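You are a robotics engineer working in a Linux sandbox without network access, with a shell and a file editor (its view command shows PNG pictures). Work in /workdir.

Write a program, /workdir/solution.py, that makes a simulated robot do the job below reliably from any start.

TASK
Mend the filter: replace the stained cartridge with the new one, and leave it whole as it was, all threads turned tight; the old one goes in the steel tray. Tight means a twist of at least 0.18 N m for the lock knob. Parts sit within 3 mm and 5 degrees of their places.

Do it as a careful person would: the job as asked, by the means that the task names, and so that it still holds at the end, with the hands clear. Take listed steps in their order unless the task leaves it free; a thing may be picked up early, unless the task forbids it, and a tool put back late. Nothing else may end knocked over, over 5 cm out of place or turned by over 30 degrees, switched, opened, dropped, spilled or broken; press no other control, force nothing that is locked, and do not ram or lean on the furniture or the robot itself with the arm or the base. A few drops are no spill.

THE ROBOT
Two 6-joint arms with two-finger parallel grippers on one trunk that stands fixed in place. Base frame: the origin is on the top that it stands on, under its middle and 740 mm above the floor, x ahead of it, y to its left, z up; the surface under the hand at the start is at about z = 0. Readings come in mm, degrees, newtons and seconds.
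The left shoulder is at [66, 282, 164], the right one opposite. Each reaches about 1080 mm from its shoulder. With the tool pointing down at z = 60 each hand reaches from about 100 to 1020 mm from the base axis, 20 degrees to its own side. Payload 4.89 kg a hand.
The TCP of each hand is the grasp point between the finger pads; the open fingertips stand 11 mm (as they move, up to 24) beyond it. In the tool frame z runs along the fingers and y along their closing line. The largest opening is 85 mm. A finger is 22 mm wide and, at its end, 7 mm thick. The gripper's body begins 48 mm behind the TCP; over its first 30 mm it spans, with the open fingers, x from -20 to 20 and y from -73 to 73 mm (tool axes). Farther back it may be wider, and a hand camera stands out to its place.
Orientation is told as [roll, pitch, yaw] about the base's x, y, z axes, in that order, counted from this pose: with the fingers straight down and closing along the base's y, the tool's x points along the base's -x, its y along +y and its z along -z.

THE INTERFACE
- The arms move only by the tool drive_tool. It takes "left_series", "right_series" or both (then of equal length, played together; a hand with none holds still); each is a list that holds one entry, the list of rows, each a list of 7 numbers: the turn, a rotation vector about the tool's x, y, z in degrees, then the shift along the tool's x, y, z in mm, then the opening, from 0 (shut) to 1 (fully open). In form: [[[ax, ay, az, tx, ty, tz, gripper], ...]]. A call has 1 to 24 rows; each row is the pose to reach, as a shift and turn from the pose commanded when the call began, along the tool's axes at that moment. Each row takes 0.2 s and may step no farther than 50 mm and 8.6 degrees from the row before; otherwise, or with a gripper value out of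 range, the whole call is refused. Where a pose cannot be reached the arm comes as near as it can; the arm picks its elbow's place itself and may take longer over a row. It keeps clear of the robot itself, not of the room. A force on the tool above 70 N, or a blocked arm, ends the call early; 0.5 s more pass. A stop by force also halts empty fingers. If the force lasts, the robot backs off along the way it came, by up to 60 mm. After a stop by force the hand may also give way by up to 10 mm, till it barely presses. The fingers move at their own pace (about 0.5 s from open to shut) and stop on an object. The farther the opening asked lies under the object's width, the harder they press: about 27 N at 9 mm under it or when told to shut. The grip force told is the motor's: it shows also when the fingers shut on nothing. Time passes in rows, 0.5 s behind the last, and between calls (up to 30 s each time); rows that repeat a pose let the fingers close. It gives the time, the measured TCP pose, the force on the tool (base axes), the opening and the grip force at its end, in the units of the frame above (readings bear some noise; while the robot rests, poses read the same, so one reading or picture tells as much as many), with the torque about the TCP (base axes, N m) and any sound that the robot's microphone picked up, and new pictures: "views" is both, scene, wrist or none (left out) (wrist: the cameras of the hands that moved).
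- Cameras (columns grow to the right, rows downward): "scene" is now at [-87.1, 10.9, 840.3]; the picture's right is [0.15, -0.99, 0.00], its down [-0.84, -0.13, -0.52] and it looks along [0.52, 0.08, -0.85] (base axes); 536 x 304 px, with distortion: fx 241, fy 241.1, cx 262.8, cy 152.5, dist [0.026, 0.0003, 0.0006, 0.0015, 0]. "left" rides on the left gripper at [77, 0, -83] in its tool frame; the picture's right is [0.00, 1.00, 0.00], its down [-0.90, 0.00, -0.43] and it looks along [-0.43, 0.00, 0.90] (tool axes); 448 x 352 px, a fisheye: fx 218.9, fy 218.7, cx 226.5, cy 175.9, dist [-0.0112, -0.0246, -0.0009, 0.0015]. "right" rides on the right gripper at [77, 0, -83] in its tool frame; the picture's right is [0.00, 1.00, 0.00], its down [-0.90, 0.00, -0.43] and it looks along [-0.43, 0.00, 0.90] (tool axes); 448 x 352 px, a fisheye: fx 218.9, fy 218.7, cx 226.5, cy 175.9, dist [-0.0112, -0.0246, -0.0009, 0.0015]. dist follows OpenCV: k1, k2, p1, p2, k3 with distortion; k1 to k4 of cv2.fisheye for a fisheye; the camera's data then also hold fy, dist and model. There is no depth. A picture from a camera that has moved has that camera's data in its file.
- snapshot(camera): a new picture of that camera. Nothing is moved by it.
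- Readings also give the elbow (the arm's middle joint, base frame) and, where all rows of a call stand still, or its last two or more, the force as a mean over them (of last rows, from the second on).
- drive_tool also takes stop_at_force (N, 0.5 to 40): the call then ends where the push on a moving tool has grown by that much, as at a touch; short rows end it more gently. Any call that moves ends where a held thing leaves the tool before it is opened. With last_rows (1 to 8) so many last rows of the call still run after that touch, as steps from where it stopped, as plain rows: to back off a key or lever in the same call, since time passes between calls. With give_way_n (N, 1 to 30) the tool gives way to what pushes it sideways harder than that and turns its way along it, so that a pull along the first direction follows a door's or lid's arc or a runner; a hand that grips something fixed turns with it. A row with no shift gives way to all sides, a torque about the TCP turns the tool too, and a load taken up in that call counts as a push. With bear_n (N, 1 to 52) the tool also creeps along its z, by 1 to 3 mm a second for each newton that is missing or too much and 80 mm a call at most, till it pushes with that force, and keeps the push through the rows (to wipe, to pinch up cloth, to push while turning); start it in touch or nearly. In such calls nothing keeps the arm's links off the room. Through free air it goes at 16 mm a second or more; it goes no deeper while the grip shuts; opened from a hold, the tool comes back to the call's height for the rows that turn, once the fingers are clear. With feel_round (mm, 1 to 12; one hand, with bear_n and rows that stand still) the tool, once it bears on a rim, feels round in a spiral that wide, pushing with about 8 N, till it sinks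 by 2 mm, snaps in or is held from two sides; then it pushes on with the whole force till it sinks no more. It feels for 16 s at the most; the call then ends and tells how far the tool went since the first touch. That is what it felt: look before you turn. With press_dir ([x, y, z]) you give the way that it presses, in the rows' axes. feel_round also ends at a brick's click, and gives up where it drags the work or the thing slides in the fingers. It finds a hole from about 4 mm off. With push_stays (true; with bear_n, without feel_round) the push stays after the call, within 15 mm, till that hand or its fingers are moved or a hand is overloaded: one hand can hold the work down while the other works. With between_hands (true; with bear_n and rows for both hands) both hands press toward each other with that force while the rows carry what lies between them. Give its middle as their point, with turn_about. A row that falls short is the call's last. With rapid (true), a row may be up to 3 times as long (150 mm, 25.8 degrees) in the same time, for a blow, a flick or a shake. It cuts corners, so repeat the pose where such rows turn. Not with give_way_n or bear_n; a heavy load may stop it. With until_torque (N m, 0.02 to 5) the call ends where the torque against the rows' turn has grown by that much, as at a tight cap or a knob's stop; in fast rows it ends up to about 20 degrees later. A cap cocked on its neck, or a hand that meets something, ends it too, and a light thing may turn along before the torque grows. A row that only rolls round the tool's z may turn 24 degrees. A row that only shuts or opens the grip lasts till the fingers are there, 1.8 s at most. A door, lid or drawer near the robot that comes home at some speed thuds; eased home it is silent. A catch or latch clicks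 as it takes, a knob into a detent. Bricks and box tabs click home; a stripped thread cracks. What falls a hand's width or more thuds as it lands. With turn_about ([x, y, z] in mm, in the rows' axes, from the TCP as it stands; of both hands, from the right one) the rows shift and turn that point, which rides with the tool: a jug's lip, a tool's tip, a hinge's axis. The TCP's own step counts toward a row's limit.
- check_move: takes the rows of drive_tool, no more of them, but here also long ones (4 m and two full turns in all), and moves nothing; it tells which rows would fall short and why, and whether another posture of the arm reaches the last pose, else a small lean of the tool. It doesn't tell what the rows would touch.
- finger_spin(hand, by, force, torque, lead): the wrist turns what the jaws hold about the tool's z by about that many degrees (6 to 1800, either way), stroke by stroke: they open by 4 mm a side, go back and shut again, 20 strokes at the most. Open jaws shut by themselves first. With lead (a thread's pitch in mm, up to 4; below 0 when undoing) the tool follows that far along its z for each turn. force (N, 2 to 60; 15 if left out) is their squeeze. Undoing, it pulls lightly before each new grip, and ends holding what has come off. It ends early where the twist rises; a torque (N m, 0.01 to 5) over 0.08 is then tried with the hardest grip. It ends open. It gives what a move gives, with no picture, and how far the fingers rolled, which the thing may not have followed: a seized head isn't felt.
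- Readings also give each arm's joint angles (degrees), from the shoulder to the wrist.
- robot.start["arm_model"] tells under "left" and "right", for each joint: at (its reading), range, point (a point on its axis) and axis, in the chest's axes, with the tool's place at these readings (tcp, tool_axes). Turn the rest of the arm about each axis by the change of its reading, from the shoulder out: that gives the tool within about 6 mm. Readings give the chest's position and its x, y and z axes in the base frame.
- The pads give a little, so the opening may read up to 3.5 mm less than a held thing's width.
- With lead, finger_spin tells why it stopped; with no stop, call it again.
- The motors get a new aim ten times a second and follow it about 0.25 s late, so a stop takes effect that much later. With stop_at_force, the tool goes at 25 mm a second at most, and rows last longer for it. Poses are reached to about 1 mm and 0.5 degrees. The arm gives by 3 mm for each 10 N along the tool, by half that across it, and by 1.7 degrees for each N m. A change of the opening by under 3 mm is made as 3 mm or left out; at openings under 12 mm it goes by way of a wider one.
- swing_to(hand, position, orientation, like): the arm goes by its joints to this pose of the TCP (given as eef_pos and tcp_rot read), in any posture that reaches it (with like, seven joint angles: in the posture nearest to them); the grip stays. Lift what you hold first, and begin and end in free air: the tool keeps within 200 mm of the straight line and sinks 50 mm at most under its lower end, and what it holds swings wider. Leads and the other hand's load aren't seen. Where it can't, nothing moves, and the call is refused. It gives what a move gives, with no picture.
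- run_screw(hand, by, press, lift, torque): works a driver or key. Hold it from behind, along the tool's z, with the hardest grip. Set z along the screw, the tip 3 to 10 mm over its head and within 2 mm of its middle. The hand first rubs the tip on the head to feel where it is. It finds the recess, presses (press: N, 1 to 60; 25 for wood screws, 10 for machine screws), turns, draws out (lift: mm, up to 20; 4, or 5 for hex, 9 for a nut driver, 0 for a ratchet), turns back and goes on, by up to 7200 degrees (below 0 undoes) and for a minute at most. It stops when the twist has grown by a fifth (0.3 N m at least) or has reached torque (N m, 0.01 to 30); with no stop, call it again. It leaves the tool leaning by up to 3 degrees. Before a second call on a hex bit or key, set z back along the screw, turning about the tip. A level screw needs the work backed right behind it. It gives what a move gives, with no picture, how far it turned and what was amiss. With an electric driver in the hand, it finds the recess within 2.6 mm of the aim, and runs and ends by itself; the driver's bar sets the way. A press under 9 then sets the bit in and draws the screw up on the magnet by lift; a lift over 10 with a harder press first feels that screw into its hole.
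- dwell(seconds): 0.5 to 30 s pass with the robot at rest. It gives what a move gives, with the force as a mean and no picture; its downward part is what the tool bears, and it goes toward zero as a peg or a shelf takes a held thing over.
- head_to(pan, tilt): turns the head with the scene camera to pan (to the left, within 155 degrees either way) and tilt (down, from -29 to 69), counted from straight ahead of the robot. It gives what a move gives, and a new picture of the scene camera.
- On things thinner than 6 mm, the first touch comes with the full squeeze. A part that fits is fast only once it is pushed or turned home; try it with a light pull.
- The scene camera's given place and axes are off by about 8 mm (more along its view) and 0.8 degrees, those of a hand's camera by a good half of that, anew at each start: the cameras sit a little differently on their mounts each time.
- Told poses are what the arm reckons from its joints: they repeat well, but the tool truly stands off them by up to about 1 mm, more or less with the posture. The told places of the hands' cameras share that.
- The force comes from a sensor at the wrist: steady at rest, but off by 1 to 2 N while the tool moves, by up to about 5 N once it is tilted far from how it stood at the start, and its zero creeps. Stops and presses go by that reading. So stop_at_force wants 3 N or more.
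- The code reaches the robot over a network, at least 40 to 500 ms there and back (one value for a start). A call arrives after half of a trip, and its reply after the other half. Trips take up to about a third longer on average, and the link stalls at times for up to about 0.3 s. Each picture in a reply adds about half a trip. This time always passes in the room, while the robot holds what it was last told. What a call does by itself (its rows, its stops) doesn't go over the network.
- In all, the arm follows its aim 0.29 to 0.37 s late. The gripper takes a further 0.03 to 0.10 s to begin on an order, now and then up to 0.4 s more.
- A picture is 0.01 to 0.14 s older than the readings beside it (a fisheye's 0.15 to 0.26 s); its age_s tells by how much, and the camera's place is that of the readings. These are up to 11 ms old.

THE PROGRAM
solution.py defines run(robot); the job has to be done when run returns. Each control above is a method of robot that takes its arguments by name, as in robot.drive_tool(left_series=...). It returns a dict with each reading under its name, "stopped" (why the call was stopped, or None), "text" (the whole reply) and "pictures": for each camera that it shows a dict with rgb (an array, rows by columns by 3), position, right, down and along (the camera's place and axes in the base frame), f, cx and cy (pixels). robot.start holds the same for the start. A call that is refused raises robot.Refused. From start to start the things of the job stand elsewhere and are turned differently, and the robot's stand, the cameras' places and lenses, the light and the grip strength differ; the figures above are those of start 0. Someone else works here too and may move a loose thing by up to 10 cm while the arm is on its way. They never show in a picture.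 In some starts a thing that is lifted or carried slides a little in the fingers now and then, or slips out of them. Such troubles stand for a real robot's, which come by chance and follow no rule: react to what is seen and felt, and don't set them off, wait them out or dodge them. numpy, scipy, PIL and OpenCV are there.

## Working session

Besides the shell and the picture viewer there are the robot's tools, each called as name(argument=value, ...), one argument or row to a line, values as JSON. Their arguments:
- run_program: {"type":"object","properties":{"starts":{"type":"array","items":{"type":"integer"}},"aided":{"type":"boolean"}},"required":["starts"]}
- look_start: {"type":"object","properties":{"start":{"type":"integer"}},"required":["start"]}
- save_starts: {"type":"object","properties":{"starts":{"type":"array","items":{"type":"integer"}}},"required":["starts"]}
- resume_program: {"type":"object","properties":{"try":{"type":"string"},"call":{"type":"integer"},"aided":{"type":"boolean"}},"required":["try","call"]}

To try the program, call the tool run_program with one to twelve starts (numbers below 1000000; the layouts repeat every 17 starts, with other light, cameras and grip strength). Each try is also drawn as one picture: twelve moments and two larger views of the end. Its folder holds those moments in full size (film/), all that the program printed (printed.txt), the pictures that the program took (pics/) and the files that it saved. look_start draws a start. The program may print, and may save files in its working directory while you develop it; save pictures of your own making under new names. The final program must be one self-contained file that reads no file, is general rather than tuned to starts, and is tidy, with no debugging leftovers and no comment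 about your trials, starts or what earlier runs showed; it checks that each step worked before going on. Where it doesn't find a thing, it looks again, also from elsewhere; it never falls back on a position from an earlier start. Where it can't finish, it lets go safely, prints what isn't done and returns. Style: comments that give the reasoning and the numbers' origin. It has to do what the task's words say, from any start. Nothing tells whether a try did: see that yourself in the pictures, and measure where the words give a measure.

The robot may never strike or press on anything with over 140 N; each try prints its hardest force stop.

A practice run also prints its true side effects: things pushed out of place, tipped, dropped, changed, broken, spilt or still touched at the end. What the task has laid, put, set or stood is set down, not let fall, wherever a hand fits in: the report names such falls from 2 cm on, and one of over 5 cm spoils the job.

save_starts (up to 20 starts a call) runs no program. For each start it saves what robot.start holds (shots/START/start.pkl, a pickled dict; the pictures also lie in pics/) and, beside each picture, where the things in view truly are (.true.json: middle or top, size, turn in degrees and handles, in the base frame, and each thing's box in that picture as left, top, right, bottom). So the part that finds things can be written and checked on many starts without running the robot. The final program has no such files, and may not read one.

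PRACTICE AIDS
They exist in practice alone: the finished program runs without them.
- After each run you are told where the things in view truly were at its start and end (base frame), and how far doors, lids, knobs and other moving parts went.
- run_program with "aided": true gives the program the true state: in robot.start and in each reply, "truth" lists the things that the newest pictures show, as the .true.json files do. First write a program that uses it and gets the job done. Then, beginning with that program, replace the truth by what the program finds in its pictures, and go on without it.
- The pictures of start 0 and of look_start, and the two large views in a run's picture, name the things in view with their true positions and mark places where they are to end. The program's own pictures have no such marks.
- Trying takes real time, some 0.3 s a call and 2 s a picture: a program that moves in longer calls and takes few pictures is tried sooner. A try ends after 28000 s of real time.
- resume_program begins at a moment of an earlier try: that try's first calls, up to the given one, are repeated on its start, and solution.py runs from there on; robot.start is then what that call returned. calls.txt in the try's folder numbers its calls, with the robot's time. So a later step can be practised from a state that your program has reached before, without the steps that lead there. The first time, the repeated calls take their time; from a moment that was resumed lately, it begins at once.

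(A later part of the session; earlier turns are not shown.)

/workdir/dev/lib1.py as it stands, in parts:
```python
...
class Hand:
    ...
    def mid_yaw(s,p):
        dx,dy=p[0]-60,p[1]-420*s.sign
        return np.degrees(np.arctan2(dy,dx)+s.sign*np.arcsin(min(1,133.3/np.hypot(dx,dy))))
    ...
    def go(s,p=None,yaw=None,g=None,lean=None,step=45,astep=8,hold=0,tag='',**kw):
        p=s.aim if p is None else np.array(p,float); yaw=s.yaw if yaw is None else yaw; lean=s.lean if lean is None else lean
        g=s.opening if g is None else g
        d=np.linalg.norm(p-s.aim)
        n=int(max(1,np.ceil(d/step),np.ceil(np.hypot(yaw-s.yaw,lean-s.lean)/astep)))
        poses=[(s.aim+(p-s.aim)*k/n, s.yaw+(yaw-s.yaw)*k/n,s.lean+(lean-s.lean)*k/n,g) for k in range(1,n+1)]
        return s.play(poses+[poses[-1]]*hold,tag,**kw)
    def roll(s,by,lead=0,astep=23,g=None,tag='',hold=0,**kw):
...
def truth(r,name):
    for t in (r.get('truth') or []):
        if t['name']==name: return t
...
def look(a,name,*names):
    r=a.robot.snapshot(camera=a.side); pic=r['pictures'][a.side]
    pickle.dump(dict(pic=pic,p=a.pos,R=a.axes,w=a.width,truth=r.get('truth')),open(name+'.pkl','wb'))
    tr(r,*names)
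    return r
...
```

View /tmp/a.png

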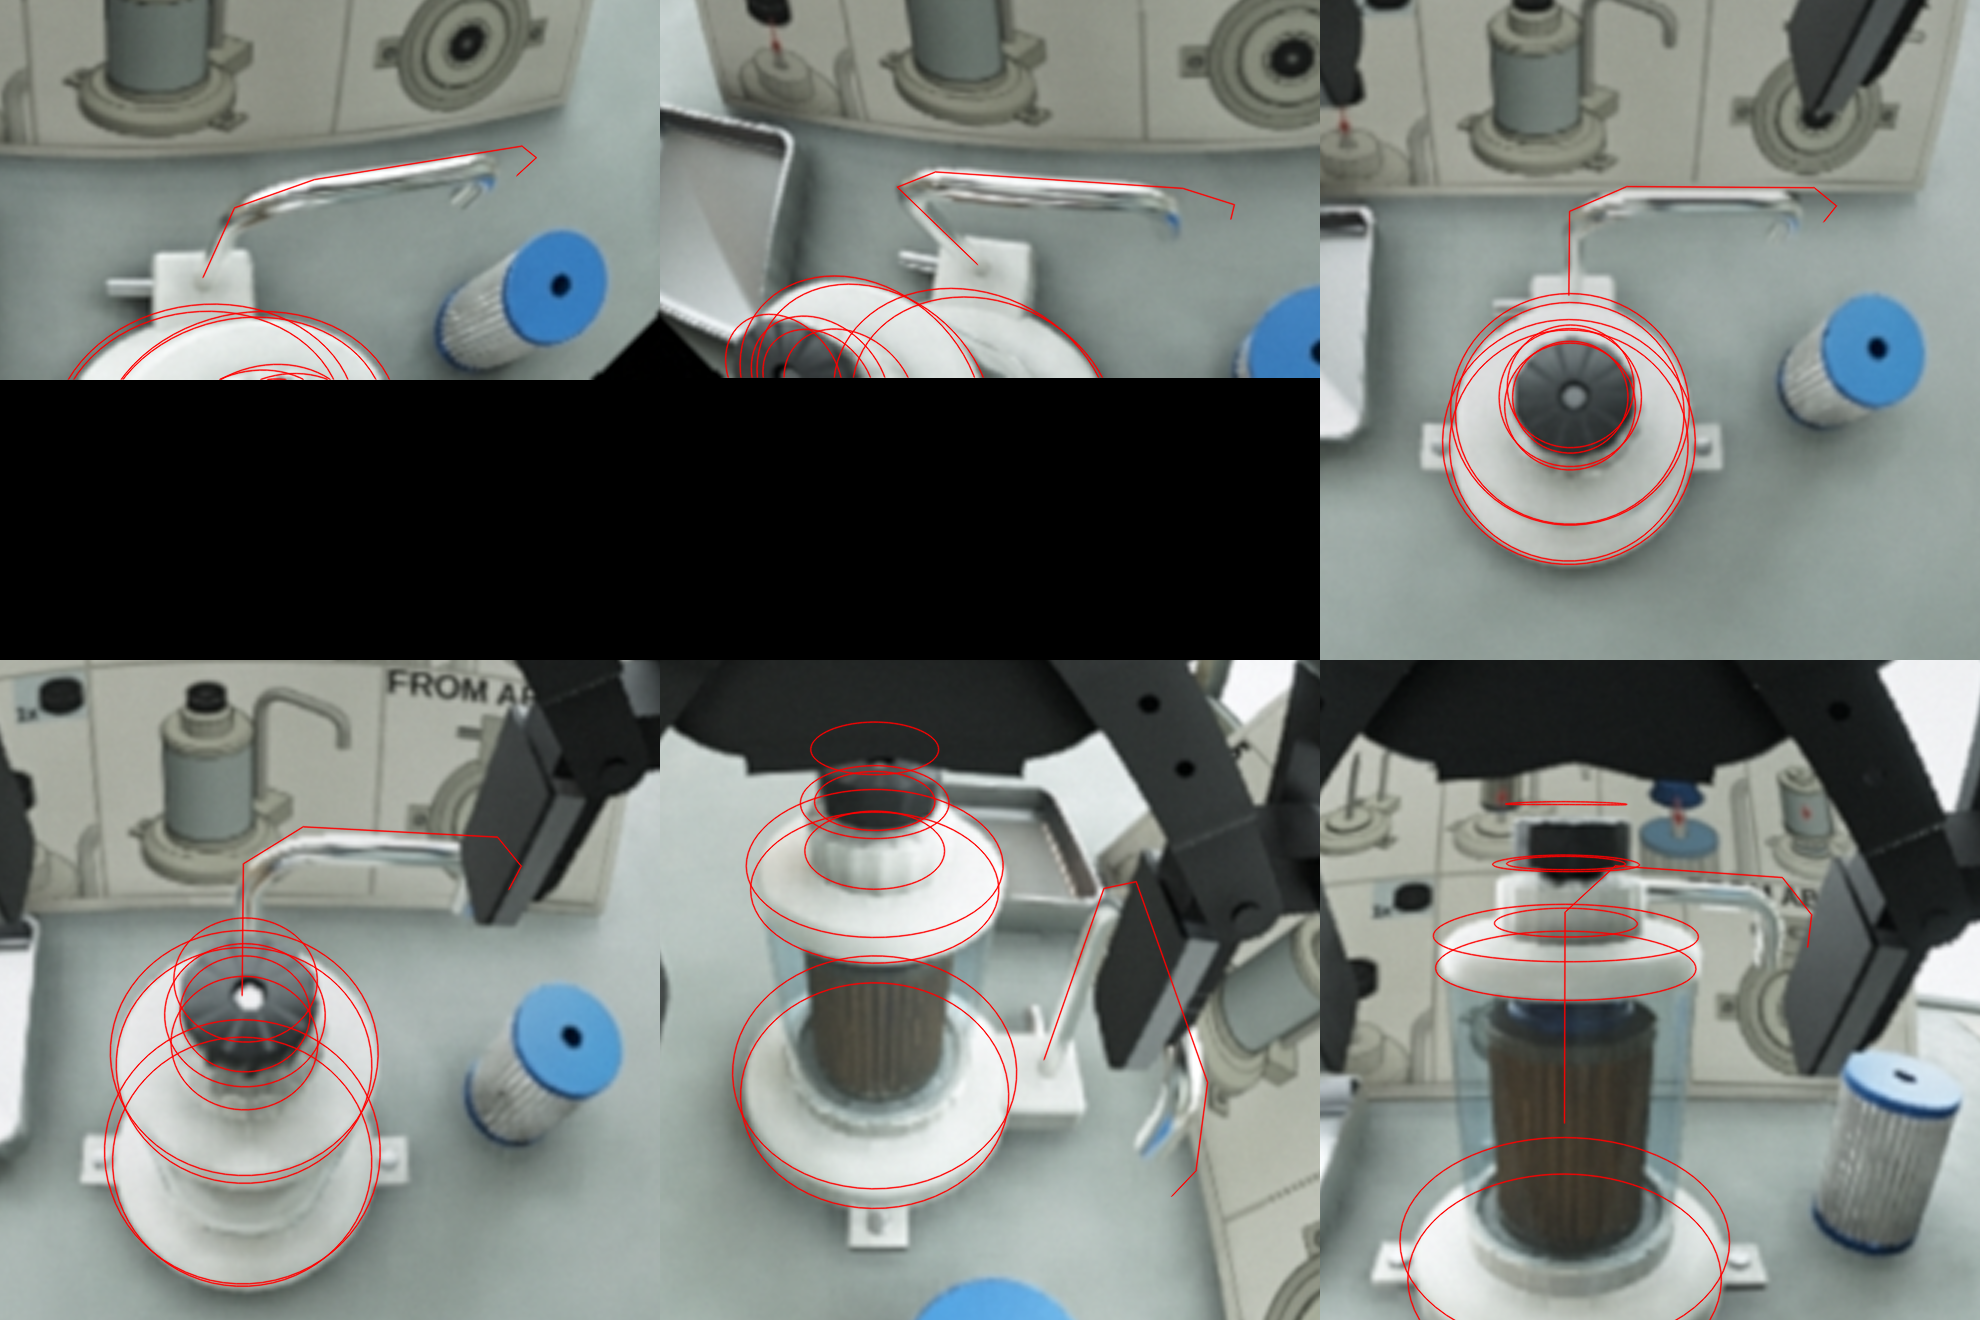

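```bash
cd /workdir; cat dev/lib1.py > solution.py; cat >> solution.py <<'EOF'
N='new cartridge';C='sealing collar';H='filter housing';K='lock knob';O='stained cartridge';T='steel tray'
W={}
class Lost(Exception): pass
def note(r):
    for t in r.get('truth') or []:
        n=t['name']
        if n=='filter scrap': n=T; t=dict(t,centre=[*t['top'][:2],14])
        if n in (N,C,H,K,O,T): W[n]=t
cnt=[0]
def see(a,name,*names):
    cnt[0]+=1
    r=look(a,f'{cnt[0]:02d}_{name}'); note(r)
    for n in names:
        t=truth(r,n)
        if t: print('   ',name,n,'t',a.r['t'],'at',t['centre'],'rel',np.round(np.array(t['centre'])-a.pos,1).tolist(),t['yaw'],t.get('tilt'),t.get('foot_top_z'),'w',a.width)
        else: print('   ',name,n,'unseen')
def held(a,n,name):
    see(a,name,n)
    if a.width<10:
        print('LOST',n,a.r['text'][-200:]); a.go(a.aim+[0,0,10],g=85,hold=5); a.go([a.aim[0],a.aim[1],330],hold=2); see(a,'lost',n); raise Lost()
def xy(n): return np.array(W[n]['centre'][:2],float)
def at(p,z): return [p[0],p[1],z]
def spot(F,taken):
    best=None
    for x in range(130,int(F[0])+50,10):
        for y in range(int(F[1])-260,int(F[1])+330,10):
            p=np.array([x,y],float)
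            if np.hypot(x-60,y-420)<260 or np.hypot(x,y)<170: continue
            c=min([np.linalg.norm(p-F)-65,np.linalg.norm(p-xy(T))-90,np.linalg.norm(p-xy(N))-40,np.linalg.norm(p-F-[77,-60])-50]+[np.linalg.norm(p-q)-45 for q in taken])
            s=min(c,75)-0.05*np.linalg.norm(p-F)
            if best is None or s>best[0]: best=(s,p)
    return best[1]
def put(a,n,p,z,top):
    a.go(at(p,top),tag='carry'); held(a,n,'carried')
    a.go(at(p,z+15),tag='down'); a.go(at(p,z-10),stop_at_force=4); held(a,n,'down')
    a.go(g=a.width+24); a.go(at(p,z+50),hold=1); see(a,'parked',n); a.go(at(p,240))
def take(a,n,z,w):
    for h in (240,z+90,z+35):
        p=xy(n); a.go(at(p,max(h,a.aim[2] if np.linalg.norm(a.aim[:2]-p)>10 else 0)),g=w+24,hold=1); see(a,'near',n)
    p=xy(n); a.go(at(p,z+35)); a.go(at(p,z),hold=1); see(a,'around',n); a.go(g=0,tag='grip'); held(a,n,'gripped')
    return p
def run(robot):
    note(robot.start)
    b=Hand(robot,'right'); b.go([400,-420,400])
    a=Hand(robot,'left'); F=xy(K)
    try: job(a,F)
    except Lost: pass
def job(a,F):
    m=a.mid_yaw(F)
    a.go([a.aim[0],a.aim[1],390])
    for dy in (200,0,-200):
        a.go([F[0]+60,F[1]+dy,390],0,hold=1); see(a,'survey')
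    a.go(at(F,290),0,hold=1); see(a,'cal')
    a.roll(m+150-a.yaw,hold=1); see(a,'cal')
    a.go(at(F,200),hold=1); see(a,'cal')
    a.roll(-120,hold=1); see(a,'cal')
    a.roll(-120,hold=1); see(a,'cal')
    a.roll(m-162-a.yaw,g=50); a.go(at(F,176))
    for i in range(10):
        a.go(g=0)
        a.roll(m+162-a.yaw,lead=1.25)
        if i>=6:
            z=a.aim.copy(); a.go(z+[0,0,3],tag='pull')
            if a.force[2]>-3: break
            a.go(z)
        a.go(g=46); a.roll(m-162-a.yaw)
    held(a,K,'off')
    a.go(at(F,205),tag='lift'); held(a,K,'lifted'); a.roll(-a.yaw)
    pk=spot(F,[]); put(a,K,pk,26,205)
    a.go(at(F,240),g=65); a.go(at(F,190),hold=1); see(a,'near',H); a.go(at(F,156)); a.go(g=0,tag='grip'); held(a,H,'gripped')
    a.go(at(F,230),tag='lift'); held(a,H,'half'); a.go(at(F,315),tag='lift'); held(a,H,'lifted')
    ph=spot(F,[pk]); put(a,H,ph,132,315)
    a.go(at(F,240),g=55); a.go(at(F,170),hold=1); see(a,'near',C); a.go(at(F,136)); a.go(g=0,tag='grip'); held(a,C,'gripped')
    a.go(at(F,205),tag='lift'); held(a,C,'lifted')
    pc=spot(F,[pk,ph]); put(a,C,pc,29,205)
    a.go(at(F,240),g=75); a.go(at(F,125),hold=1); see(a,'near',O); a.go(at(F,110),stop_at_force=4); a.go(a.aim+[0,0,1.5]); a.go(g=0,tag='grip'); held(a,O,'gripped')
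    a.go(at(F,190),tag='lift'); held(a,O,'half'); a.go(at(F,268),tag='lift'); held(a,O,'lifted')
    a.go(at(xy(T),268),hold=1); see(a,'tray',T)
    put(a,O,xy(T),91,268)
    p=take(a,N,87,54); a.go(at(p,150),tag='lift'); held(a,N,'half'); a.go(at(p,265),tag='lift'); held(a,N,'lifted')
    a.go(at(F,262),tag='carry'); a.go(at(F,262)); held(a,N,'over')
    a.go(at(F,110),stop_at_force=6,tag='in'); held(a,N,'in'); a.go(g=75); a.go(at(F,170),hold=1); see(a,'after',N); a.go(at(F,240))
    p=take(a,C,29,30); a.go(at(p,205),tag='lift'); held(a,C,'lifted'); a.go(at(F,205),tag='carry'); a.go(at(F,205)); held(a,C,'over')
    a.go(at(F,125),stop_at_force=5,tag='in'); a.go(hold=14,bear_n=26,tag='press'); held(a,C,'in'); a.go(a.pos,g=55); a.go(at(F,180),hold=1); see(a,'after',C); a.go(at(F,240))
    p=take(a,H,133,42); a.go(at(p,315),tag='lift'); held(a,H,'lifted'); a.go(at(F,315),tag='carry'); a.go(at(F,315)); held(a,H,'over')
    a.go(at(F,148),stop_at_force=6,tag='in'); held(a,H,'in'); a.go(g=65); a.go(at(F,200),hold=1); see(a,'after',H); a.go(at(F,240))
    p=take(a,K,26,33); a.go(at(p,205),tag='lift'); held(a,K,'lifted'); a.go(at(F,205),tag='carry'); a.roll(m+160-a.yaw); a.go(at(F,205)); held(a,K,'over')
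    a.go(at(F,170),stop_at_force=4,tag='in'); held(a,K,'in'); a.roll(-320,lead=1.25,tag='screw'); held(a,K,'in')
    a.go(g=60); a.go(at(F,240))
EOF
cp solution.py dev/aided1.py
```

```text
(no output)
```

run_program(
  starts=[1,2,3,4,7,8,10,11,12,14,15,16],
  aided=true,
)

```text
start 1: the program crashed; ended at 212 s after 163 calls; force stops 0; side effects: none; picture: runs/014_start1/film.png
truly, at the start (base frame, mm): new cartridge middle [207.0, 19.0, 38.0], turned 9.0 degrees; filter housing middle [355.0, 70.0, 87.0], turned -90.0 degrees; lock knob middle [355.0, 70.0, 159.0], turned -90.0 degrees; stained cartridge middle [355.0, 70.0, 70.0], turned -90.0 degrees; filter scrap top [339.0, 294.0, 4.0], turned -83.0 degrees; leaflet middle [569.0, 208.0, 133.0], turned -93.0 degrees; steel tray middle [339.0, 294.0, 14.0], turned -83.0 degrees
truly, at the end (base frame, mm): new cartridge middle [356.0, 70.0, 70.0], turned 10.0 degrees; filter housing middle [301.0, -60.0, 63.0], turned -90.0 degrees; sealing collar middle [355.0, 70.0, 116.0], turned -92.0 degrees; lock knob middle [239.0, 151.0, 9.0], turned -108.0 degrees; stained cartridge middle [338.0, 294.0, 42.0], turned -90.0 degrees; filter scrap top [339.0, 294.0, 4.0], turned -83.0 degrees; leaflet middle [569.0, 208.0, 133.0], turned -93.0 degrees; steel tray middle [339.0, 294.0, 14.0], turned -83.0 degrees; leaflet middle [614.0, -520.0, 133.0], turned -90.0 degrees; press frame middle [395.0, -520.0, 62.0], turned -90.0 degrees; enamel dish middle [415.0, -305.0, 25.0], turned -90.0 degrees; cucumber piece middle [306.0, -305.0, 21.0], turned -90.0 degrees; bamboo board middle [275.0, -305.0, 5.0], turned -90.0 degrees; cucumber piece middle [244.0, -305.0, 21.0],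 turned -90.0 degrees; yoke bar middle [260.0, -520.0, 8.0], turned -90.0 degrees
197.2 p=[400.0, -183.0, 205.6] rot=[-0.2, -0.1, -0.1] F=[0.0, -0.5, -0.3] Mz=0.0 w=30.0 ff=42.3  
    lifted sealing collar t 197.2 at [400.0, -183.0, 185.0] rel [0.0, 0.0, -20.6] -92.0 0 [176.0, 194.0] w 30.0
carry  t=199.5 p=[354.3, 69.3, 204.2] rot=[-0.1, 0.0, -0.1] F=[0.6, -0.9, 0.1] Mz=0.0 w=30.0 ff=41.8  
    over sealing collar t 200.5 at [355.0, 70.0, 185.0] rel [-0.3, -0.3, -20.1] -92.0 0 [176.0, 194.0] w 30.0
in     t=204.5 p=[355.2, 69.7, 137.7] rot=[-0.1, -0.1, -0.1] F=[0.4, -0.9, 2.1] Mz=0.0 w=30.0 ff=42.5 TOUCH 
press  t=208.3 p=[355.5, 70.0, 135.2] rot=[-0.1, -0.2, -0.1] F=[-5.6, 3.6, 26.9] Mz=0.05 w=30.0 ff=42.0  ['heard: snap']
    in sealing collar t 208.3 at [355.0, 70.0, 116.0] rel [-0.5, 0.0, -19.2] -92.0 0 [107.0, 125.0] w 30.0
t: 211.6
left_eef_pos: [354.2, 69.8, 170.4]
left_tcp_rot: [-0.1, -0.1, -0.1]
left_contact_force: [0.9, -0.2, 0.5]
left_moment: [0.02, 0.13, -0.01]
left_grip_width: 54.7
left_finger_force: 0.0
left_joint angles: [32.9, -1.8, 0.0, 118.6, 117.0, 90.0, 32.8]
left_elbow: [45.0, 420.9, 588.6]
right_eef_pos: [400.2, -420.2, 399.4]
right_tcp_rot: [0.0, 0.0, 0.0]
right_contact_force: [-0.3, -0.1, 0.2]
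right_moment: [0.03, -0.02, 0.02]
right_grip_width: 85.2
right_finger_force: 0.1
right_joint angles: [-23.2, -23.5, 0.0, 100.6, 77.1, 90.0, -23.3]
right_elbow: [-93.0, -347.1, 554.1]
left joints allow a turn about the tool's z of: [200.0, -140.0]
chest position: [-0.1, -0.1, 164.1]
chest axes: [[1.0, 0.0, 0.0], [0.0, 1.0, 0.0], [0.0, 0.0, 1.0]]
head pan, tilt: [11.5, 63.0]
Traceback (most recent call last):
  File "solution.py", line 121, in run
    try: job(a,F)
         ~~~^^^^^
  File "solution.py", line 159, in job
    a.go(at(F,125),stop_at_force=5,tag='in'); a.go(hold=14,bear_n=26,tag='press'); held(a,C,'in'); a.go(a.pos,g=55); a.go(at(F,180),hold=1); see(a,'after',C); a.go(at(F,240))
                                                                                                                     ~~~~^^^^^^^^^^^^^^^^^^
  File "solution.py", line 51, in go
    return s.play(poses+[poses[-1]]*hold,tag,**kw)
           ~~~~~~^^^^^^^^^^^^^^^^^^^^^^^^^^^^^^^^^
  File "solution.py", line 42, in play
    s.sync(); print(r['text']); raise Short()
                                ^^^^^^^^^^^^^
<run_path>.Short

start 2: the program crashed; ended at 234 s after 163 calls; force stops 0; side effects: none; picture: runs/014_start2/film.png
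truly, at the start (base frame, mm): new cartridge middle [379.0, -68.0, 38.0], turned -26.0 degrees; filter housing middle [355.0, 70.0, 87.0], turned -90.0 degrees; lock knob middle [355.0, 70.0, 159.0], turned -90.0 degrees; stained cartridge middle [355.0, 70.0, 70.0], turned -90.0 degrees; filter scrap top [409.0, 236.0, 4.0], turned -94.0 degrees; leaflet middle [596.0, 151.0, 133.0], turned -89.0 degrees; steel tray middle [409.0, 236.0, 14.0], turned -94.0 degrees; enamel dish middle [415.0, -305.0, 25.0], turned -90.0 degrees
truly, at the end (base frame, mm): new cartridge middle [355.0, 70.0, 70.0], turned -25.0 degrees; filter housing middle [240.0, 150.0, 63.0], turned -90.0 degrees; sealing collar middle [355.0, 70.0, 116.0], turned -90.0 degrees; lock knob middle [240.0, -10.0, 9.0], turned -108.0 degrees; stained cartridge middle [409.0, 237.0, 42.0], turned -90.0 degrees; filter scrap top [409.0, 236.0, 4.0], turned -94.0 degrees; steel tray middle [409.0, 236.0, 14.0], turned -94.0 degrees; leaflet middle [596.0, 151.0, 133.0], turned -89.0 degrees; leaflet middle [614.0, -520.0, 133.0], turned -90.0 degrees; press frame middle [395.0, -520.0, 62.0], turned -90.0 degrees; enamel dish middle [415.0, -305.0, 25.0], turned -90.0 degrees; cucumber piece middle [306.0, -305.0, 21.0], turned -90.0 degrees; bamboo board middle [275.0, -305.0, 5.0], turned -90.0 degrees; cucumber piece middle [244.0, -305.0, 21.0], turned -90.0 degrees; yoke bar middle [260.0, -520.0, 8.0], turned -90.0 degrees
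0
lift   t=218.9 p=[281.4, -128.7, 205.5] rot=[0.0, 0.0, -0.1] F=[0.6, -0.7, 0.2] Mz=0.0 w=30.0 ff=26.8  
    lifted sealing collar t 218.9 at [281.0, -128.0, 185.0] rel [-0.4, 0.7, -20.5] -90.0 0 [176.0, 194.0] w 30.0
carry  t=221.1 p=[355.1, 70.2, 204.5] rot=[-0.1, 0.0, -0.1] F=[0.1, -0.9, 0.1] Mz=0.0 w=30.0 ff=27.4  
    over sealing collar t 222.2 at [354.0, 70.0, 184.0] rel [-1.3, 0.2, -20.6] -90.0 0 [175.0, 193.0] w 30.0
in     t=226.5 p=[355.2, 69.5, 137.8] rot=[0.0, 0.0, -0.1] F=[0.8, -0.7, 2.1] Mz=0.03 w=30.0 ff=26.7 TOUCH 
press  t=230.4 p=[355.7, 69.6, 134.9] rot=[0.0, -0.2, -0.1] F=[-2.3, 3.7, 26.5] Mz=0.01 w=30.0 ff=26.8  ['heard: snap']
    in sealing collar t 230.4 at [355.0, 70.0, 116.0] rel [-0.7, 0.4, -18.9] -90.0 0 [107.0, 125.0] w 30.0
t: 233.9
left_eef_pos: [354.3, 70.2, 169.7]
left_tcp_rot: [0.0, -0.2, -0.1]
left_contact_force: [0.0, -0.6, 0.0]
left_moment: [0.08, 0.0, 0.0]
left_grip_width: 54.8
left_finger_force: 0.1
left_joint angles: [33.0, -1.8, 0.0, 118.7, 117.1, 90.1, 32.9]
left_elbow: [44.8, 421.0, 588.9]
right_eef_pos: [399.7, -420.3, 400.1]
right_tcp_rot: [0.1, 0.0, -0.1]
right_contact_force: [0.4, 0.4, -0.3]
right_moment: [-0.05, 0.04, 0.0]
right_grip_width: 85.2
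right_finger_force: 0.1
right_joint angles: [-23.3, -23.5, 0.0, 100.5, 76.9, 89.9, -23.2]
right_elbow: [-93.0, -345.9, 554.1]
left joints allow a turn about the tool's z of: [200.0, -140.0]
chest position: [-0.1, 0.1, 164.0]
chest axes: [[1.0, 0.0, 0.0], [0.0, 1.0, 0.0], [0.0, 0.0, 1.0]]
head pan, tilt: [12.1, 58.9]
Traceback (most recent call last):
  File "solution.py", line 121, in run
    try: job(a,F)
         ~~~^^^^^
  File "solution.py", line 159, in job
    a.go(at(F,125),stop_at_force=5,tag='in'); a.go(hold=14,bear_n=26,tag='press'); held(a,C,'in'); a.go(a.pos,g=55); a.go(at(F,180),hold=1); see(a,'after',C); a.go(at(F,240))
                                                                                                                     ~~~~^^^^^^^^^^^^^^^^^^
  File "solution.py", line 51, in go
    return s.play(poses+[poses[-1]]*hold,tag,**kw)
           ~~~~~~^^^^^^^^^^^^^^^^^^^^^^^^^^^^^^^^^
  File "solution.py", line 42, in play
    s.sync(); print(r['text']); raise Short()
                                ^^^^^^^^^^^^^
<run_path>.Short

start 3: the program crashed; ended at 200 s after 163 calls; force stops 1, the hardest at 70 N; side effects: none; picture: runs/014_start3/film.png
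truly, at the start (base frame, mm): new cartridge middle [309.0, 360.0, 38.0], turned 13.0 degrees; filter housing middle [355.0, 570.0, 87.0], turned -90.0 degrees; lock knob middle [355.0, 570.0, 159.0], turned -90.0 degrees; stained cartridge middle [355.0, 570.0, 70.0], turned -90.0 degrees; filter scrap top [227.0, 651.0, 4.0], turned -94.0 degrees; press frame middle [395.0, -20.0, 62.0], turned -90.0 degrees; leaflet middle [614.0, -20.0, 133.0], turned -90.0 degrees; leaflet middle [606.0, 493.0, 133.0], turned -91.0 degrees; enamel dish middle [415.0, 195.0, 25.0], turned -90.0 degrees; yoke bar middle [260.0, -20.0, 8.0], turned -90.0 degrees; cucumber piece middle [306.0, 195.0, 21.0], turned -90.0 degrees; cucumber piece middle [244.0, 195.0, 21.0], turned -90.0 degrees; bamboo board middle [275.0, 195.0, 5.0], turned -90.0 degrees; steel tray middle [227.0, 651.0, 14.0], turned -94.0 degrees
truly, at the end (base frame, mm): new cartridge middle [355.0, 570.0, 70.0], turned 14.0 degrees; filter housing middle [310.0, 800.0, 63.0], turned -90.0 degrees; sealing collar middle [355.0, 570.0, 116.0], turned -90.0 degrees; lock knob middle [390.0, 710.0, 9.0], turned 165.0 degrees; stained cartridge middle [227.0, 652.0, 42.0], turned -90.0 degrees; filter scrap top [227.0, 651.0, 4.0], turned -94.0 degrees; steel tray middle [227.0, 651.0, 14.0], turned -94.0 degrees; leaflet middle [606.0, 493.0, 133.0], turned -91.0 degrees; cucumber piece middle [306.0, 195.0, 21.0], turned -90.0 degrees; enamel dish middle [415.0, 195.0, 25.0], turned -90.0 degrees; bamboo board middle [275.0, 195.0, 5.0], turned -90.0 degrees; cucumber piece middle [244.0, 195.0, 21.0], turned -90.0 degrees
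 rot=[0.0, 0.0, 0.2] F=[0.0, 0.2, 0.1] Mz=-0.01 w=30.0 ff=37.2  ['hardest press of base, trunk or arm so far: 54 N']
    over sealing collar t 190.3 at [356.0, 570.0, 185.0] rel [0.8, -0.4, -20.2] -90.0 0 [176.0, 194.0] w 30.0
in     t=194.0 p=[354.6, 570.3, 137.4] rot=[-0.1, 0.0, 0.2] F=[-1.2, -0.6, 2.2] Mz=0.0 w=30.0 ff=36.5 TOUCH ['hardest press of base, trunk or arm so far: 54 N']
press  t=197.7 p=[354.2, 569.8, 135.7] rot=[0.0, -0.1, 0.2] F=[-4.8, -4.5, 25.1] Mz=0.0 w=30.0 ff=36.9  ['heard: snap', 'hardest press of base, trunk or arm so far: 54 N']
    in sealing collar t 197.7 at [355.0, 570.0, 116.0] rel [0.8, 0.2, -19.7] -90.0 0 [107.0, 125.0] w 30.0
t: 200.3
left_eef_pos: [355.6, 569.8, 170.8]
left_tcp_rot: [0.0, -0.1, 0.2]
left_contact_force: [-0.3, -0.1, -0.2]
left_moment: [0.03, -0.05, -0.03]
left_grip_width: 54.7
left_finger_force: 0.1
left_joint angles: [-50.8, -22.4, 0.0, 134.0, 111.6, 89.9, -50.6]
left_elbow: [-36.8, 289.8, 556.8]
right_eef_pos: [397.9, -391.8, 397.9]
right_tcp_rot: [0.6, -0.1, 0.1]
right_contact_force: [-0.5, 0.1, 0.4]
right_moment: [-0.02, -0.08, 0.01]
right_grip_width: 85.1
right_finger_force: 0.1
right_joint angles: [-19.0, -23.8, 0.0, 100.9, 77.1, 89.4, -19.1]
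right_elbow: [-100.0, -358.1, 553.0]
left joints allow a turn about the tool's z of: [120.0, -220.0]
chest position: [-0.0, 0.1, 164.1]
chest axes: [[1.0, 0.0, 0.0], [0.0, 1.0, 0.0], [0.0, 0.0, 1.0]]
head pan, tilt: [44.7, 53.6]
hardest press of base, trunk or arm so far: 54 N
stops so far: 2, the hardest at 70 N
Traceback (most recent call last):
  File "solution.py", line 121, in run
    try: job(a,F)
         ~~~^^^^^
  File "solution.py", line 159, in job
    a.go(at(F,125),stop_at_force=5,tag='in'); a.go(hold=14,bear_n=26,tag='press'); held(a,C,'in'); a.go(a.pos,g=55); a.go(at(F,180),hold=1); see(a,'after',C); a.go(at(F,240))
                                                                                                                     ~~~~^^^^^^^^^^^^^^^^^^
  File "solution.py", line 51, in go
    return s.play(poses+[poses[-1]]*hold,tag,**kw)
           ~~~~~~^^^^^^^^^^^^^^^^^^^^^^^^^^^^^^^^^
  File "solution.py", line 42, in play
    s.sync(); print(r['text']); raise Short()
                                ^^^^^^^^^^^^^
<run_path>.Short

start 4: the program crashed; ended at 223 s after 163 calls; force stops 0; side effects: none; picture: runs/014_start4/film.png
truly, at the start (base frame, mm): new cartridge middle [383.0, -87.0, 38.0], turned 68.0 degrees; filter housing middle [355.0, 70.0, 87.0], turned -90.0 degrees; lock knob middle [355.0, 70.0, 159.0], turned -90.0 degrees; stained cartridge middle [355.0, 70.0, 70.0], turned -90.0 degrees; filter scrap top [283.0, 219.0, 4.0], turned -94.0 degrees; cup peg middle [385.0, 600.0, 48.0], turned 90.0 degrees; cup peg middle [320.0, 600.0, 48.0], turned 90.0 degrees; leaflet middle [606.0, 92.0, 133.0], turned -88.0 degrees
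truly, at the end (base frame, mm): new cartridge middle [356.0, 70.0, 70.0], turned 68.0 degrees; filter housing middle [170.0, 90.0, 63.0], turned -90.0 degrees; sealing collar middle [355.0, 70.0, 116.0], turned -90.0 degrees; lock knob middle [240.0, -11.0, 9.0], turned -109.0 degrees; stained cartridge middle [283.0, 219.0, 42.0], turned -90.0 degrees; filter scrap top [283.0, 219.0, 4.0], turned -94.0 degrees; steel tray middle [283.0, 219.0, 14.0], turned -94.0 degrees; leaflet middle [606.0, 92.0, 133.0], turned -88.0 degrees; leaflet middle [614.0, -520.0, 133.0], turned -90.0 degrees; press frame middle [395.0, -520.0, 62.0], turned -90.0 degrees; enamel dish middle [415.0, -305.0, 25.0], turned -90.0 degrees; cucumber piece middle [306.0, -305.0, 21.0], turned -90.0 degrees; bamboo board middle [275.0, -305.0, 5.0], turned -90.0 degrees; cucumber piece middle [244.0, -305.0, 21.0], turned -90.0 degrees; yoke bar middle [260.0, -520.0, 8.0], turned -90.0 degrees
 t=209.0 p=[270.0, -129.5, 205.3] rot=[0.0, 0.1, -0.2] F=[0.8, 0.1, -1.0] Mz=-0.01 w=30.0 ff=43.6  
    lifted sealing collar t 209.0 at [270.0, -130.0, 185.0] rel [0.0, -0.5, -20.3] -90.0 0 [176.0, 194.0] w 30.0
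carry  t=211.1 p=[354.8, 69.3, 204.6] rot=[0.0, 0.1, -0.2] F=[-0.1, -1.0, -0.1] Mz=0.01 w=30.0 ff=43.5  
    over sealing collar t 212.1 at [355.0, 70.0, 185.0] rel [-0.1, -0.2, -20.6] -90.0 0 [176.0, 194.0] w 30.0
in     t=216.3 p=[355.4, 69.9, 137.8] rot=[0.0, 0.1, -0.2] F=[0.5, 0.1, 0.8] Mz=-0.01 w=30.0 ff=43.6 TOUCH 
press  t=220.1 p=[355.2, 70.0, 136.6] rot=[0.1, 0.0, -0.1] F=[-4.6, 3.9, 26.3] Mz=0.05 w=30.0 ff=43.4  ['heard: snap']
    in sealing collar t 220.1 at [355.0, 70.0, 116.0] rel [-0.2, 0.0, -20.6] -90.0 0 [107.0, 125.0] w 30.0
t: 223.3
left_eef_pos: [355.1, 70.2, 169.6]
left_tcp_rot: [0.1, 0.0, -0.1]
left_contact_force: [0.2, 0.1, -0.8]
left_moment: [-0.02, 0.02, -0.02]
left_grip_width: 54.7
left_finger_force: 0.0
left_joint angles: [32.9, -1.6, 0.0, 118.4, 116.7, 90.1, 32.8]
left_elbow: [46.1, 421.0, 589.3]
right_eef_pos: [399.3, -420.2, 400.2]
right_tcp_rot: [0.0, 0.1, 0.0]
right_contact_force: [0.1, -0.3, -0.4]
right_moment: [0.04, 0.04, 0.01]
right_grip_width: 85.2
right_finger_force: 0.1
right_joint angles: [-23.3, -23.5, 0.0, 100.5, 76.9, 90.0, -23.2]
right_elbow: [-93.0, -347.1, 554.1]
left joints allow a turn about the tool's z of: [200.0, -140.0]
chest position: [-0.1, -0.1, 163.9]
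chest axes: [[1.0, 0.0, 0.0], [0.0, 1.0, 0.0], [0.0, 0.0, 1.0]]
head pan, tilt: [29.0, 54.5]
Traceback (most recent call last):
  File "solution.py", line 121, in run
    try: job(a,F)
         ~~~^^^^^
  File "solution.py", line 159, in job
    a.go(at(F,125),stop_at_force=5,tag='in'); a.go(hold=14,bear_n=26,tag='press'); held(a,C,'in'); a.go(a.pos,g=55); a.go(at(F,180),hold=1); see(a,'after',C); a.go(at(F,240))
                                                                                                                     ~~~~^^^^^^^^^^^^^^^^^^
  File "solution.py", line 51, in go
    return s.play(poses+[poses[-1]]*hold,tag,**kw)
           ~~~~~~^^^^^^^^^^^^^^^^^^^^^^^^^^^^^^^^^
  File "solution.py", line 42, in play
    s.sync(); print(r['text']); raise Short()
                                ^^^^^^^^^^^^^
<run_path>.Short

start 7: the program crashed; ended at 210 s after 163 calls; force stops 0; side effects: none; picture: runs/014_start7/film.png
truly, at the start (base frame, mm): new cartridge middle [299.0, 299.0, 38.0], turned -179.0 degrees; filter housing middle [305.0, 470.0, 87.0], turned -90.0 degrees; sealing collar middle [305.0, 470.0, 116.0], turned -90.0 degrees; lock knob middle [305.0, 470.0, 159.0], turned -90.0 degrees; stained cartridge middle [305.0, 470.0, 70.0], turned -90.0 degrees; filter scrap top [250.0, 659.0, 4.0], turned -92.0 degrees; chopstick cup middle [180.0, 1070.0, 40.0], turned -90.0 degrees; cup peg middle [270.0, 1075.0, 48.0], turned 90.0 degrees; cup peg middle [335.0, 1075.0, 48.0], turned 90.0 degrees; cup peg middle [270.0, 1000.0, 48.0], turned 90.0 degrees; enamel dish middle [365.0, 95.0, 25.0], turned -90.0 degrees; cup divider middle [150.0, 985.0, 47.0], turned -90.0 degrees; scourer dish middle [80.0, 1075.0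, 14.0], turned 90.0 degrees; leaflet middle [564.0, -120.0, 133.0], turned -90.0 degrees; cup peg middle [335.0, 1000.0, 48.0], turned 90.0 degrees; cucumber piece middle [256.0, 95.0, 21.0], turned -90.0 degrees
truly, at the end (base frame, mm): new cartridge middle [306.0, 470.0, 70.0], turned -179.0 degrees; filter housing middle [350.0, 789.0, 63.0], turned -90.0 degrees; sealing collar middle [305.0, 470.0, 116.0], turned -81.0 degrees; lock knob middle [220.0, 210.0, 9.0], turned 176.0 degrees; stained cartridge middle [250.0, 659.0, 42.0], turned -90.0 degrees; filter scrap top [250.0, 659.0, 4.0], turned -92.0 degrees; leaflet middle [512.0, 425.0, 133.0], turned -88.0 degrees; steel tray middle [250.0, 659.0, 14.0], turned -92.0 degrees; cucumber piece middle [256.0, 95.0, 21.0], turned -90.0 degrees; enamel dish middle [365.0, 95.0, 25.0], turned -90.0 degrees; bamboo board middle [225.0, 95.0, 5.0], turned -90.0 degrees; cucumber piece middle [194.0, 95.0, 21.0], turned -90.0 degrees
130.1, 780.4, 204.6] rot=[0.0, 0.0, -0.1] F=[-1.1, 0.0, -1.3] Mz=0.01 w=29.6 ff=34.9  
    lifted sealing collar t 196.2 at [130.0, 780.0, 185.0] rel [-0.1, -0.4, -19.6] -82.0 0 [176.0, 194.0] w 29.6
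carry  t=198.6 p=[304.4, 469.9, 204.9] rot=[0.1, -0.1, -0.1] F=[-0.9, 0.1, -0.9] Mz=0.0 w=29.6 ff=34.7  
    over sealing collar t 199.4 at [305.0, 471.0, 186.0] rel [-0.1, 0.6, -19.7] -82.0 0 [177.0, 195.0] w 29.6
in     t=203.3 p=[305.0, 470.1, 137.5] rot=[0.1, -0.1, -0.1] F=[-0.8, 0.0, 0.8] Mz=-0.01 w=29.6 ff=34.9 TOUCH 
press  t=207.0 p=[305.2, 470.0, 135.1] rot=[0.0, -0.1, -0.1] F=[-7.0, -4.1, 25.6] Mz=0.0 w=29.6 ff=34.1  ['heard: snap']
    in sealing collar t 207.0 at [305.0, 470.0, 116.0] rel [-0.2, 0.0, -19.1] -81.0 0 [107.0, 125.0] w 29.6
t: 209.7
left_eef_pos: [304.9, 470.0, 170.5]
left_tcp_rot: [0.0, -0.1, -0.1]
left_contact_force: [-0.6, 0.4, -0.9]
left_moment: [-0.05, -0.12, -0.01]
left_grip_width: 55.8
left_finger_force: 0.0
left_joint angles: [-44.0, -40.1, 0.0, 141.4, 101.4, 89.9, -44.1]
left_elbow: [-132.0, 225.1, 488.7]
right_eef_pos: [399.9, -419.1, 400.0]
right_tcp_rot: [0.0, 0.0, 0.0]
right_contact_force: [-0.1, 0.0, -0.1]
right_moment: [0.0, -0.02, 0.0]
right_grip_width: 85.0
right_finger_force: 0.0
right_joint angles: [-23.1, -23.5, 0.0, 100.5, 76.9, 90.0, -23.1]
right_elbow: [-93.0, -346.9, 553.9]
left joints allow a turn about the tool's z of: [130.0, -220.0]
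chest position: [0.1, -0.0, 163.9]
chest axes: [[1.0, 0.0, 0.0], [0.0, 1.0, 0.0], [0.0, 0.0, 1.0]]
head pan, tilt: [48.1, 53.4]
Traceback (most recent call last):
  File "solution.py", line 121, in run
    try: job(a,F)
         ~~~^^^^^
  File "solution.py", line 159, in job
    a.go(at(F,125),stop_at_force=5,tag='in'); a.go(hold=14,bear_n=26,tag='press'); held(a,C,'in'); a.go(a.pos,g=55); a.go(at(F,180),hold=1); see(a,'after',C); a.go(at(F,240))
                                                                                                                     ~~~~^^^^^^^^^^^^^^^^^^
  File "solution.py", line 51, in go
    return s.play(poses+[poses[-1]]*hold,tag,**kw)
           ~~~~~~^^^^^^^^^^^^^^^^^^^^^^^^^^^^^^^^^
  File "solution.py", line 42, in play
    s.sync(); print(r['text']); raise Short()
                                ^^^^^^^^^^^^^
<run_path>.Short

start 8: the program crashed; ended at 204 s after 163 calls; force stops 0; side effects: none; picture: runs/014_start8/film.png
truly, at the start (base frame, mm): new cartridge middle [409.0, -83.0, 38.0], turned -59.0 degrees; filter housing middle [355.0, 70.0, 87.0], turned -90.0 degrees; lock knob middle [355.0, 70.0, 159.0], turned -90.0 degrees; stained cartridge middle [355.0, 70.0, 70.0], turned -90.0 degrees; filter scrap top [349.0, 300.0, 4.0], turned -120.0 degrees; leaflet middle [570.0, 103.0, 133.0], turned -92.0 degrees; steel tray middle [349.0, 300.0, 14.0], turned -120.0 degrees; cup peg middle [385.0, 600.0, 48.0], turned 90.0 degrees; enamel dish middle [415.0, -305.0, 25.0], turned -90.0 degrees; cup peg middle [320.0, 600.0, 48.0], turned 90.0 degrees
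truly, at the end (base frame, mm): new cartridge middle [356.0, 70.0, 70.0], turned -58.0 degrees; filter housing middle [240.0, 150.0, 63.0], turned -90.0 degrees; sealing collar middle [355.0, 70.0, 116.0], turned -86.0 degrees; lock knob middle [240.0, -10.0, 9.0], turned -108.0 degrees; stained cartridge middle [349.0, 300.0, 42.0], turned -90.0 degrees; filter scrap top [349.0, 300.0, 4.0], turned -120.0 degrees; leaflet middle [570.0, 103.0, 133.0], turned -92.0 degrees; steel tray middle [349.0, 300.0, 14.0], turned -120.0 degrees; leaflet middle [614.0, -520.0, 133.0], turned -90.0 degrees; press frame middle [395.0, -520.0, 62.0], turned -90.0 degrees; enamel dish middle [415.0, -305.0, 25.0], turned -90.0 degrees; cucumber piece middle [306.0, -305.0, 21.0], turned -90.0 degrees; bamboo board middle [275.0, -305.0, 5.0], turned -90.0 degrees; cucumber piece middle [244.0, -305.0, 21.0], turned -90.0 degrees; yoke bar middle [260.0, -520.0, 8.0], turned -90.0 degrees
9
lift   t=189.9 p=[327.7, -163.9, 204.7] rot=[0.0, -0.1, 0.1] F=[0.4, 0.1, -0.4] Mz=-0.02 w=29.9 ff=28.4  
    lifted sealing collar t 189.9 at [328.0, -164.0, 184.0] rel [0.3, -0.1, -20.7] -86.0 0 [175.0, 193.0] w 29.9
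carry  t=192.0 p=[355.2, 69.9, 204.3] rot=[0.0, 0.0, 0.1] F=[0.0, -0.5, 0.0] Mz=-0.01 w=29.9 ff=28.7  
    over sealing collar t 192.9 at [355.0, 70.0, 185.0] rel [0.1, 0.2, -20.4] -86.0 0 [176.0, 194.0] w 29.9
in     t=196.7 p=[355.3, 69.7, 138.0] rot=[0.0, -0.1, 0.1] F=[0.5, -0.1, 1.4] Mz=0.01 w=29.9 ff=28.8 TOUCH 
press  t=200.4 p=[355.4, 69.7, 135.2] rot=[0.0, -0.1, 0.0] F=[-5.1, 4.2, 26.7] Mz=-0.03 w=29.9 ff=28.4  ['heard: snap']
    in sealing collar t 200.4 at [355.0, 70.0, 116.0] rel [-0.4, 0.3, -19.2] -86.0 0 [107.0, 125.0] w 29.9
t: 203.6
left_eef_pos: [355.0, 71.0, 170.0]
left_tcp_rot: [-0.1, -0.1, 0.0]
left_contact_force: [0.4, -0.3, 0.4]
left_moment: [0.05, 0.02, -0.02]
left_grip_width: 54.7
left_finger_force: 0.0
left_joint angles: [32.7, -1.8, 0.0, 118.6, 117.0, 90.0, 32.8]
left_elbow: [45.0, 421.1, 589.0]
right_eef_pos: [399.8, -419.4, 400.0]
right_tcp_rot: [0.0, 0.0, 0.0]
right_contact_force: [1.2, 0.2, 0.1]
right_moment: [0.0, 0.18, 0.01]
right_grip_width: 85.2
right_finger_force: 0.2
right_joint angles: [-23.2, -23.5, 0.0, 100.5, 77.0, 90.0, -23.1]
right_elbow: [-93.1, -347.0, 554.1]
left joints allow a turn about the tool's z of: [200.0, -140.0]
chest position: [0.1, 0.1, 164.0]
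chest axes: [[1.0, 0.0, 0.0], [0.0, 1.0, 0.0], [0.0, 0.0, 1.0]]
head pan, tilt: [14.2, 59.1]
Traceback (most recent call last):
  File "solution.py", line 121, in run
    try: job(a,F)
         ~~~^^^^^
  File "solution.py", line 159, in job
    a.go(at(F,125),stop_at_force=5,tag='in'); a.go(hold=14,bear_n=26,tag='press'); held(a,C,'in'); a.go(a.pos,g=55); a.go(at(F,180),hold=1); see(a,'after',C); a.go(at(F,240))
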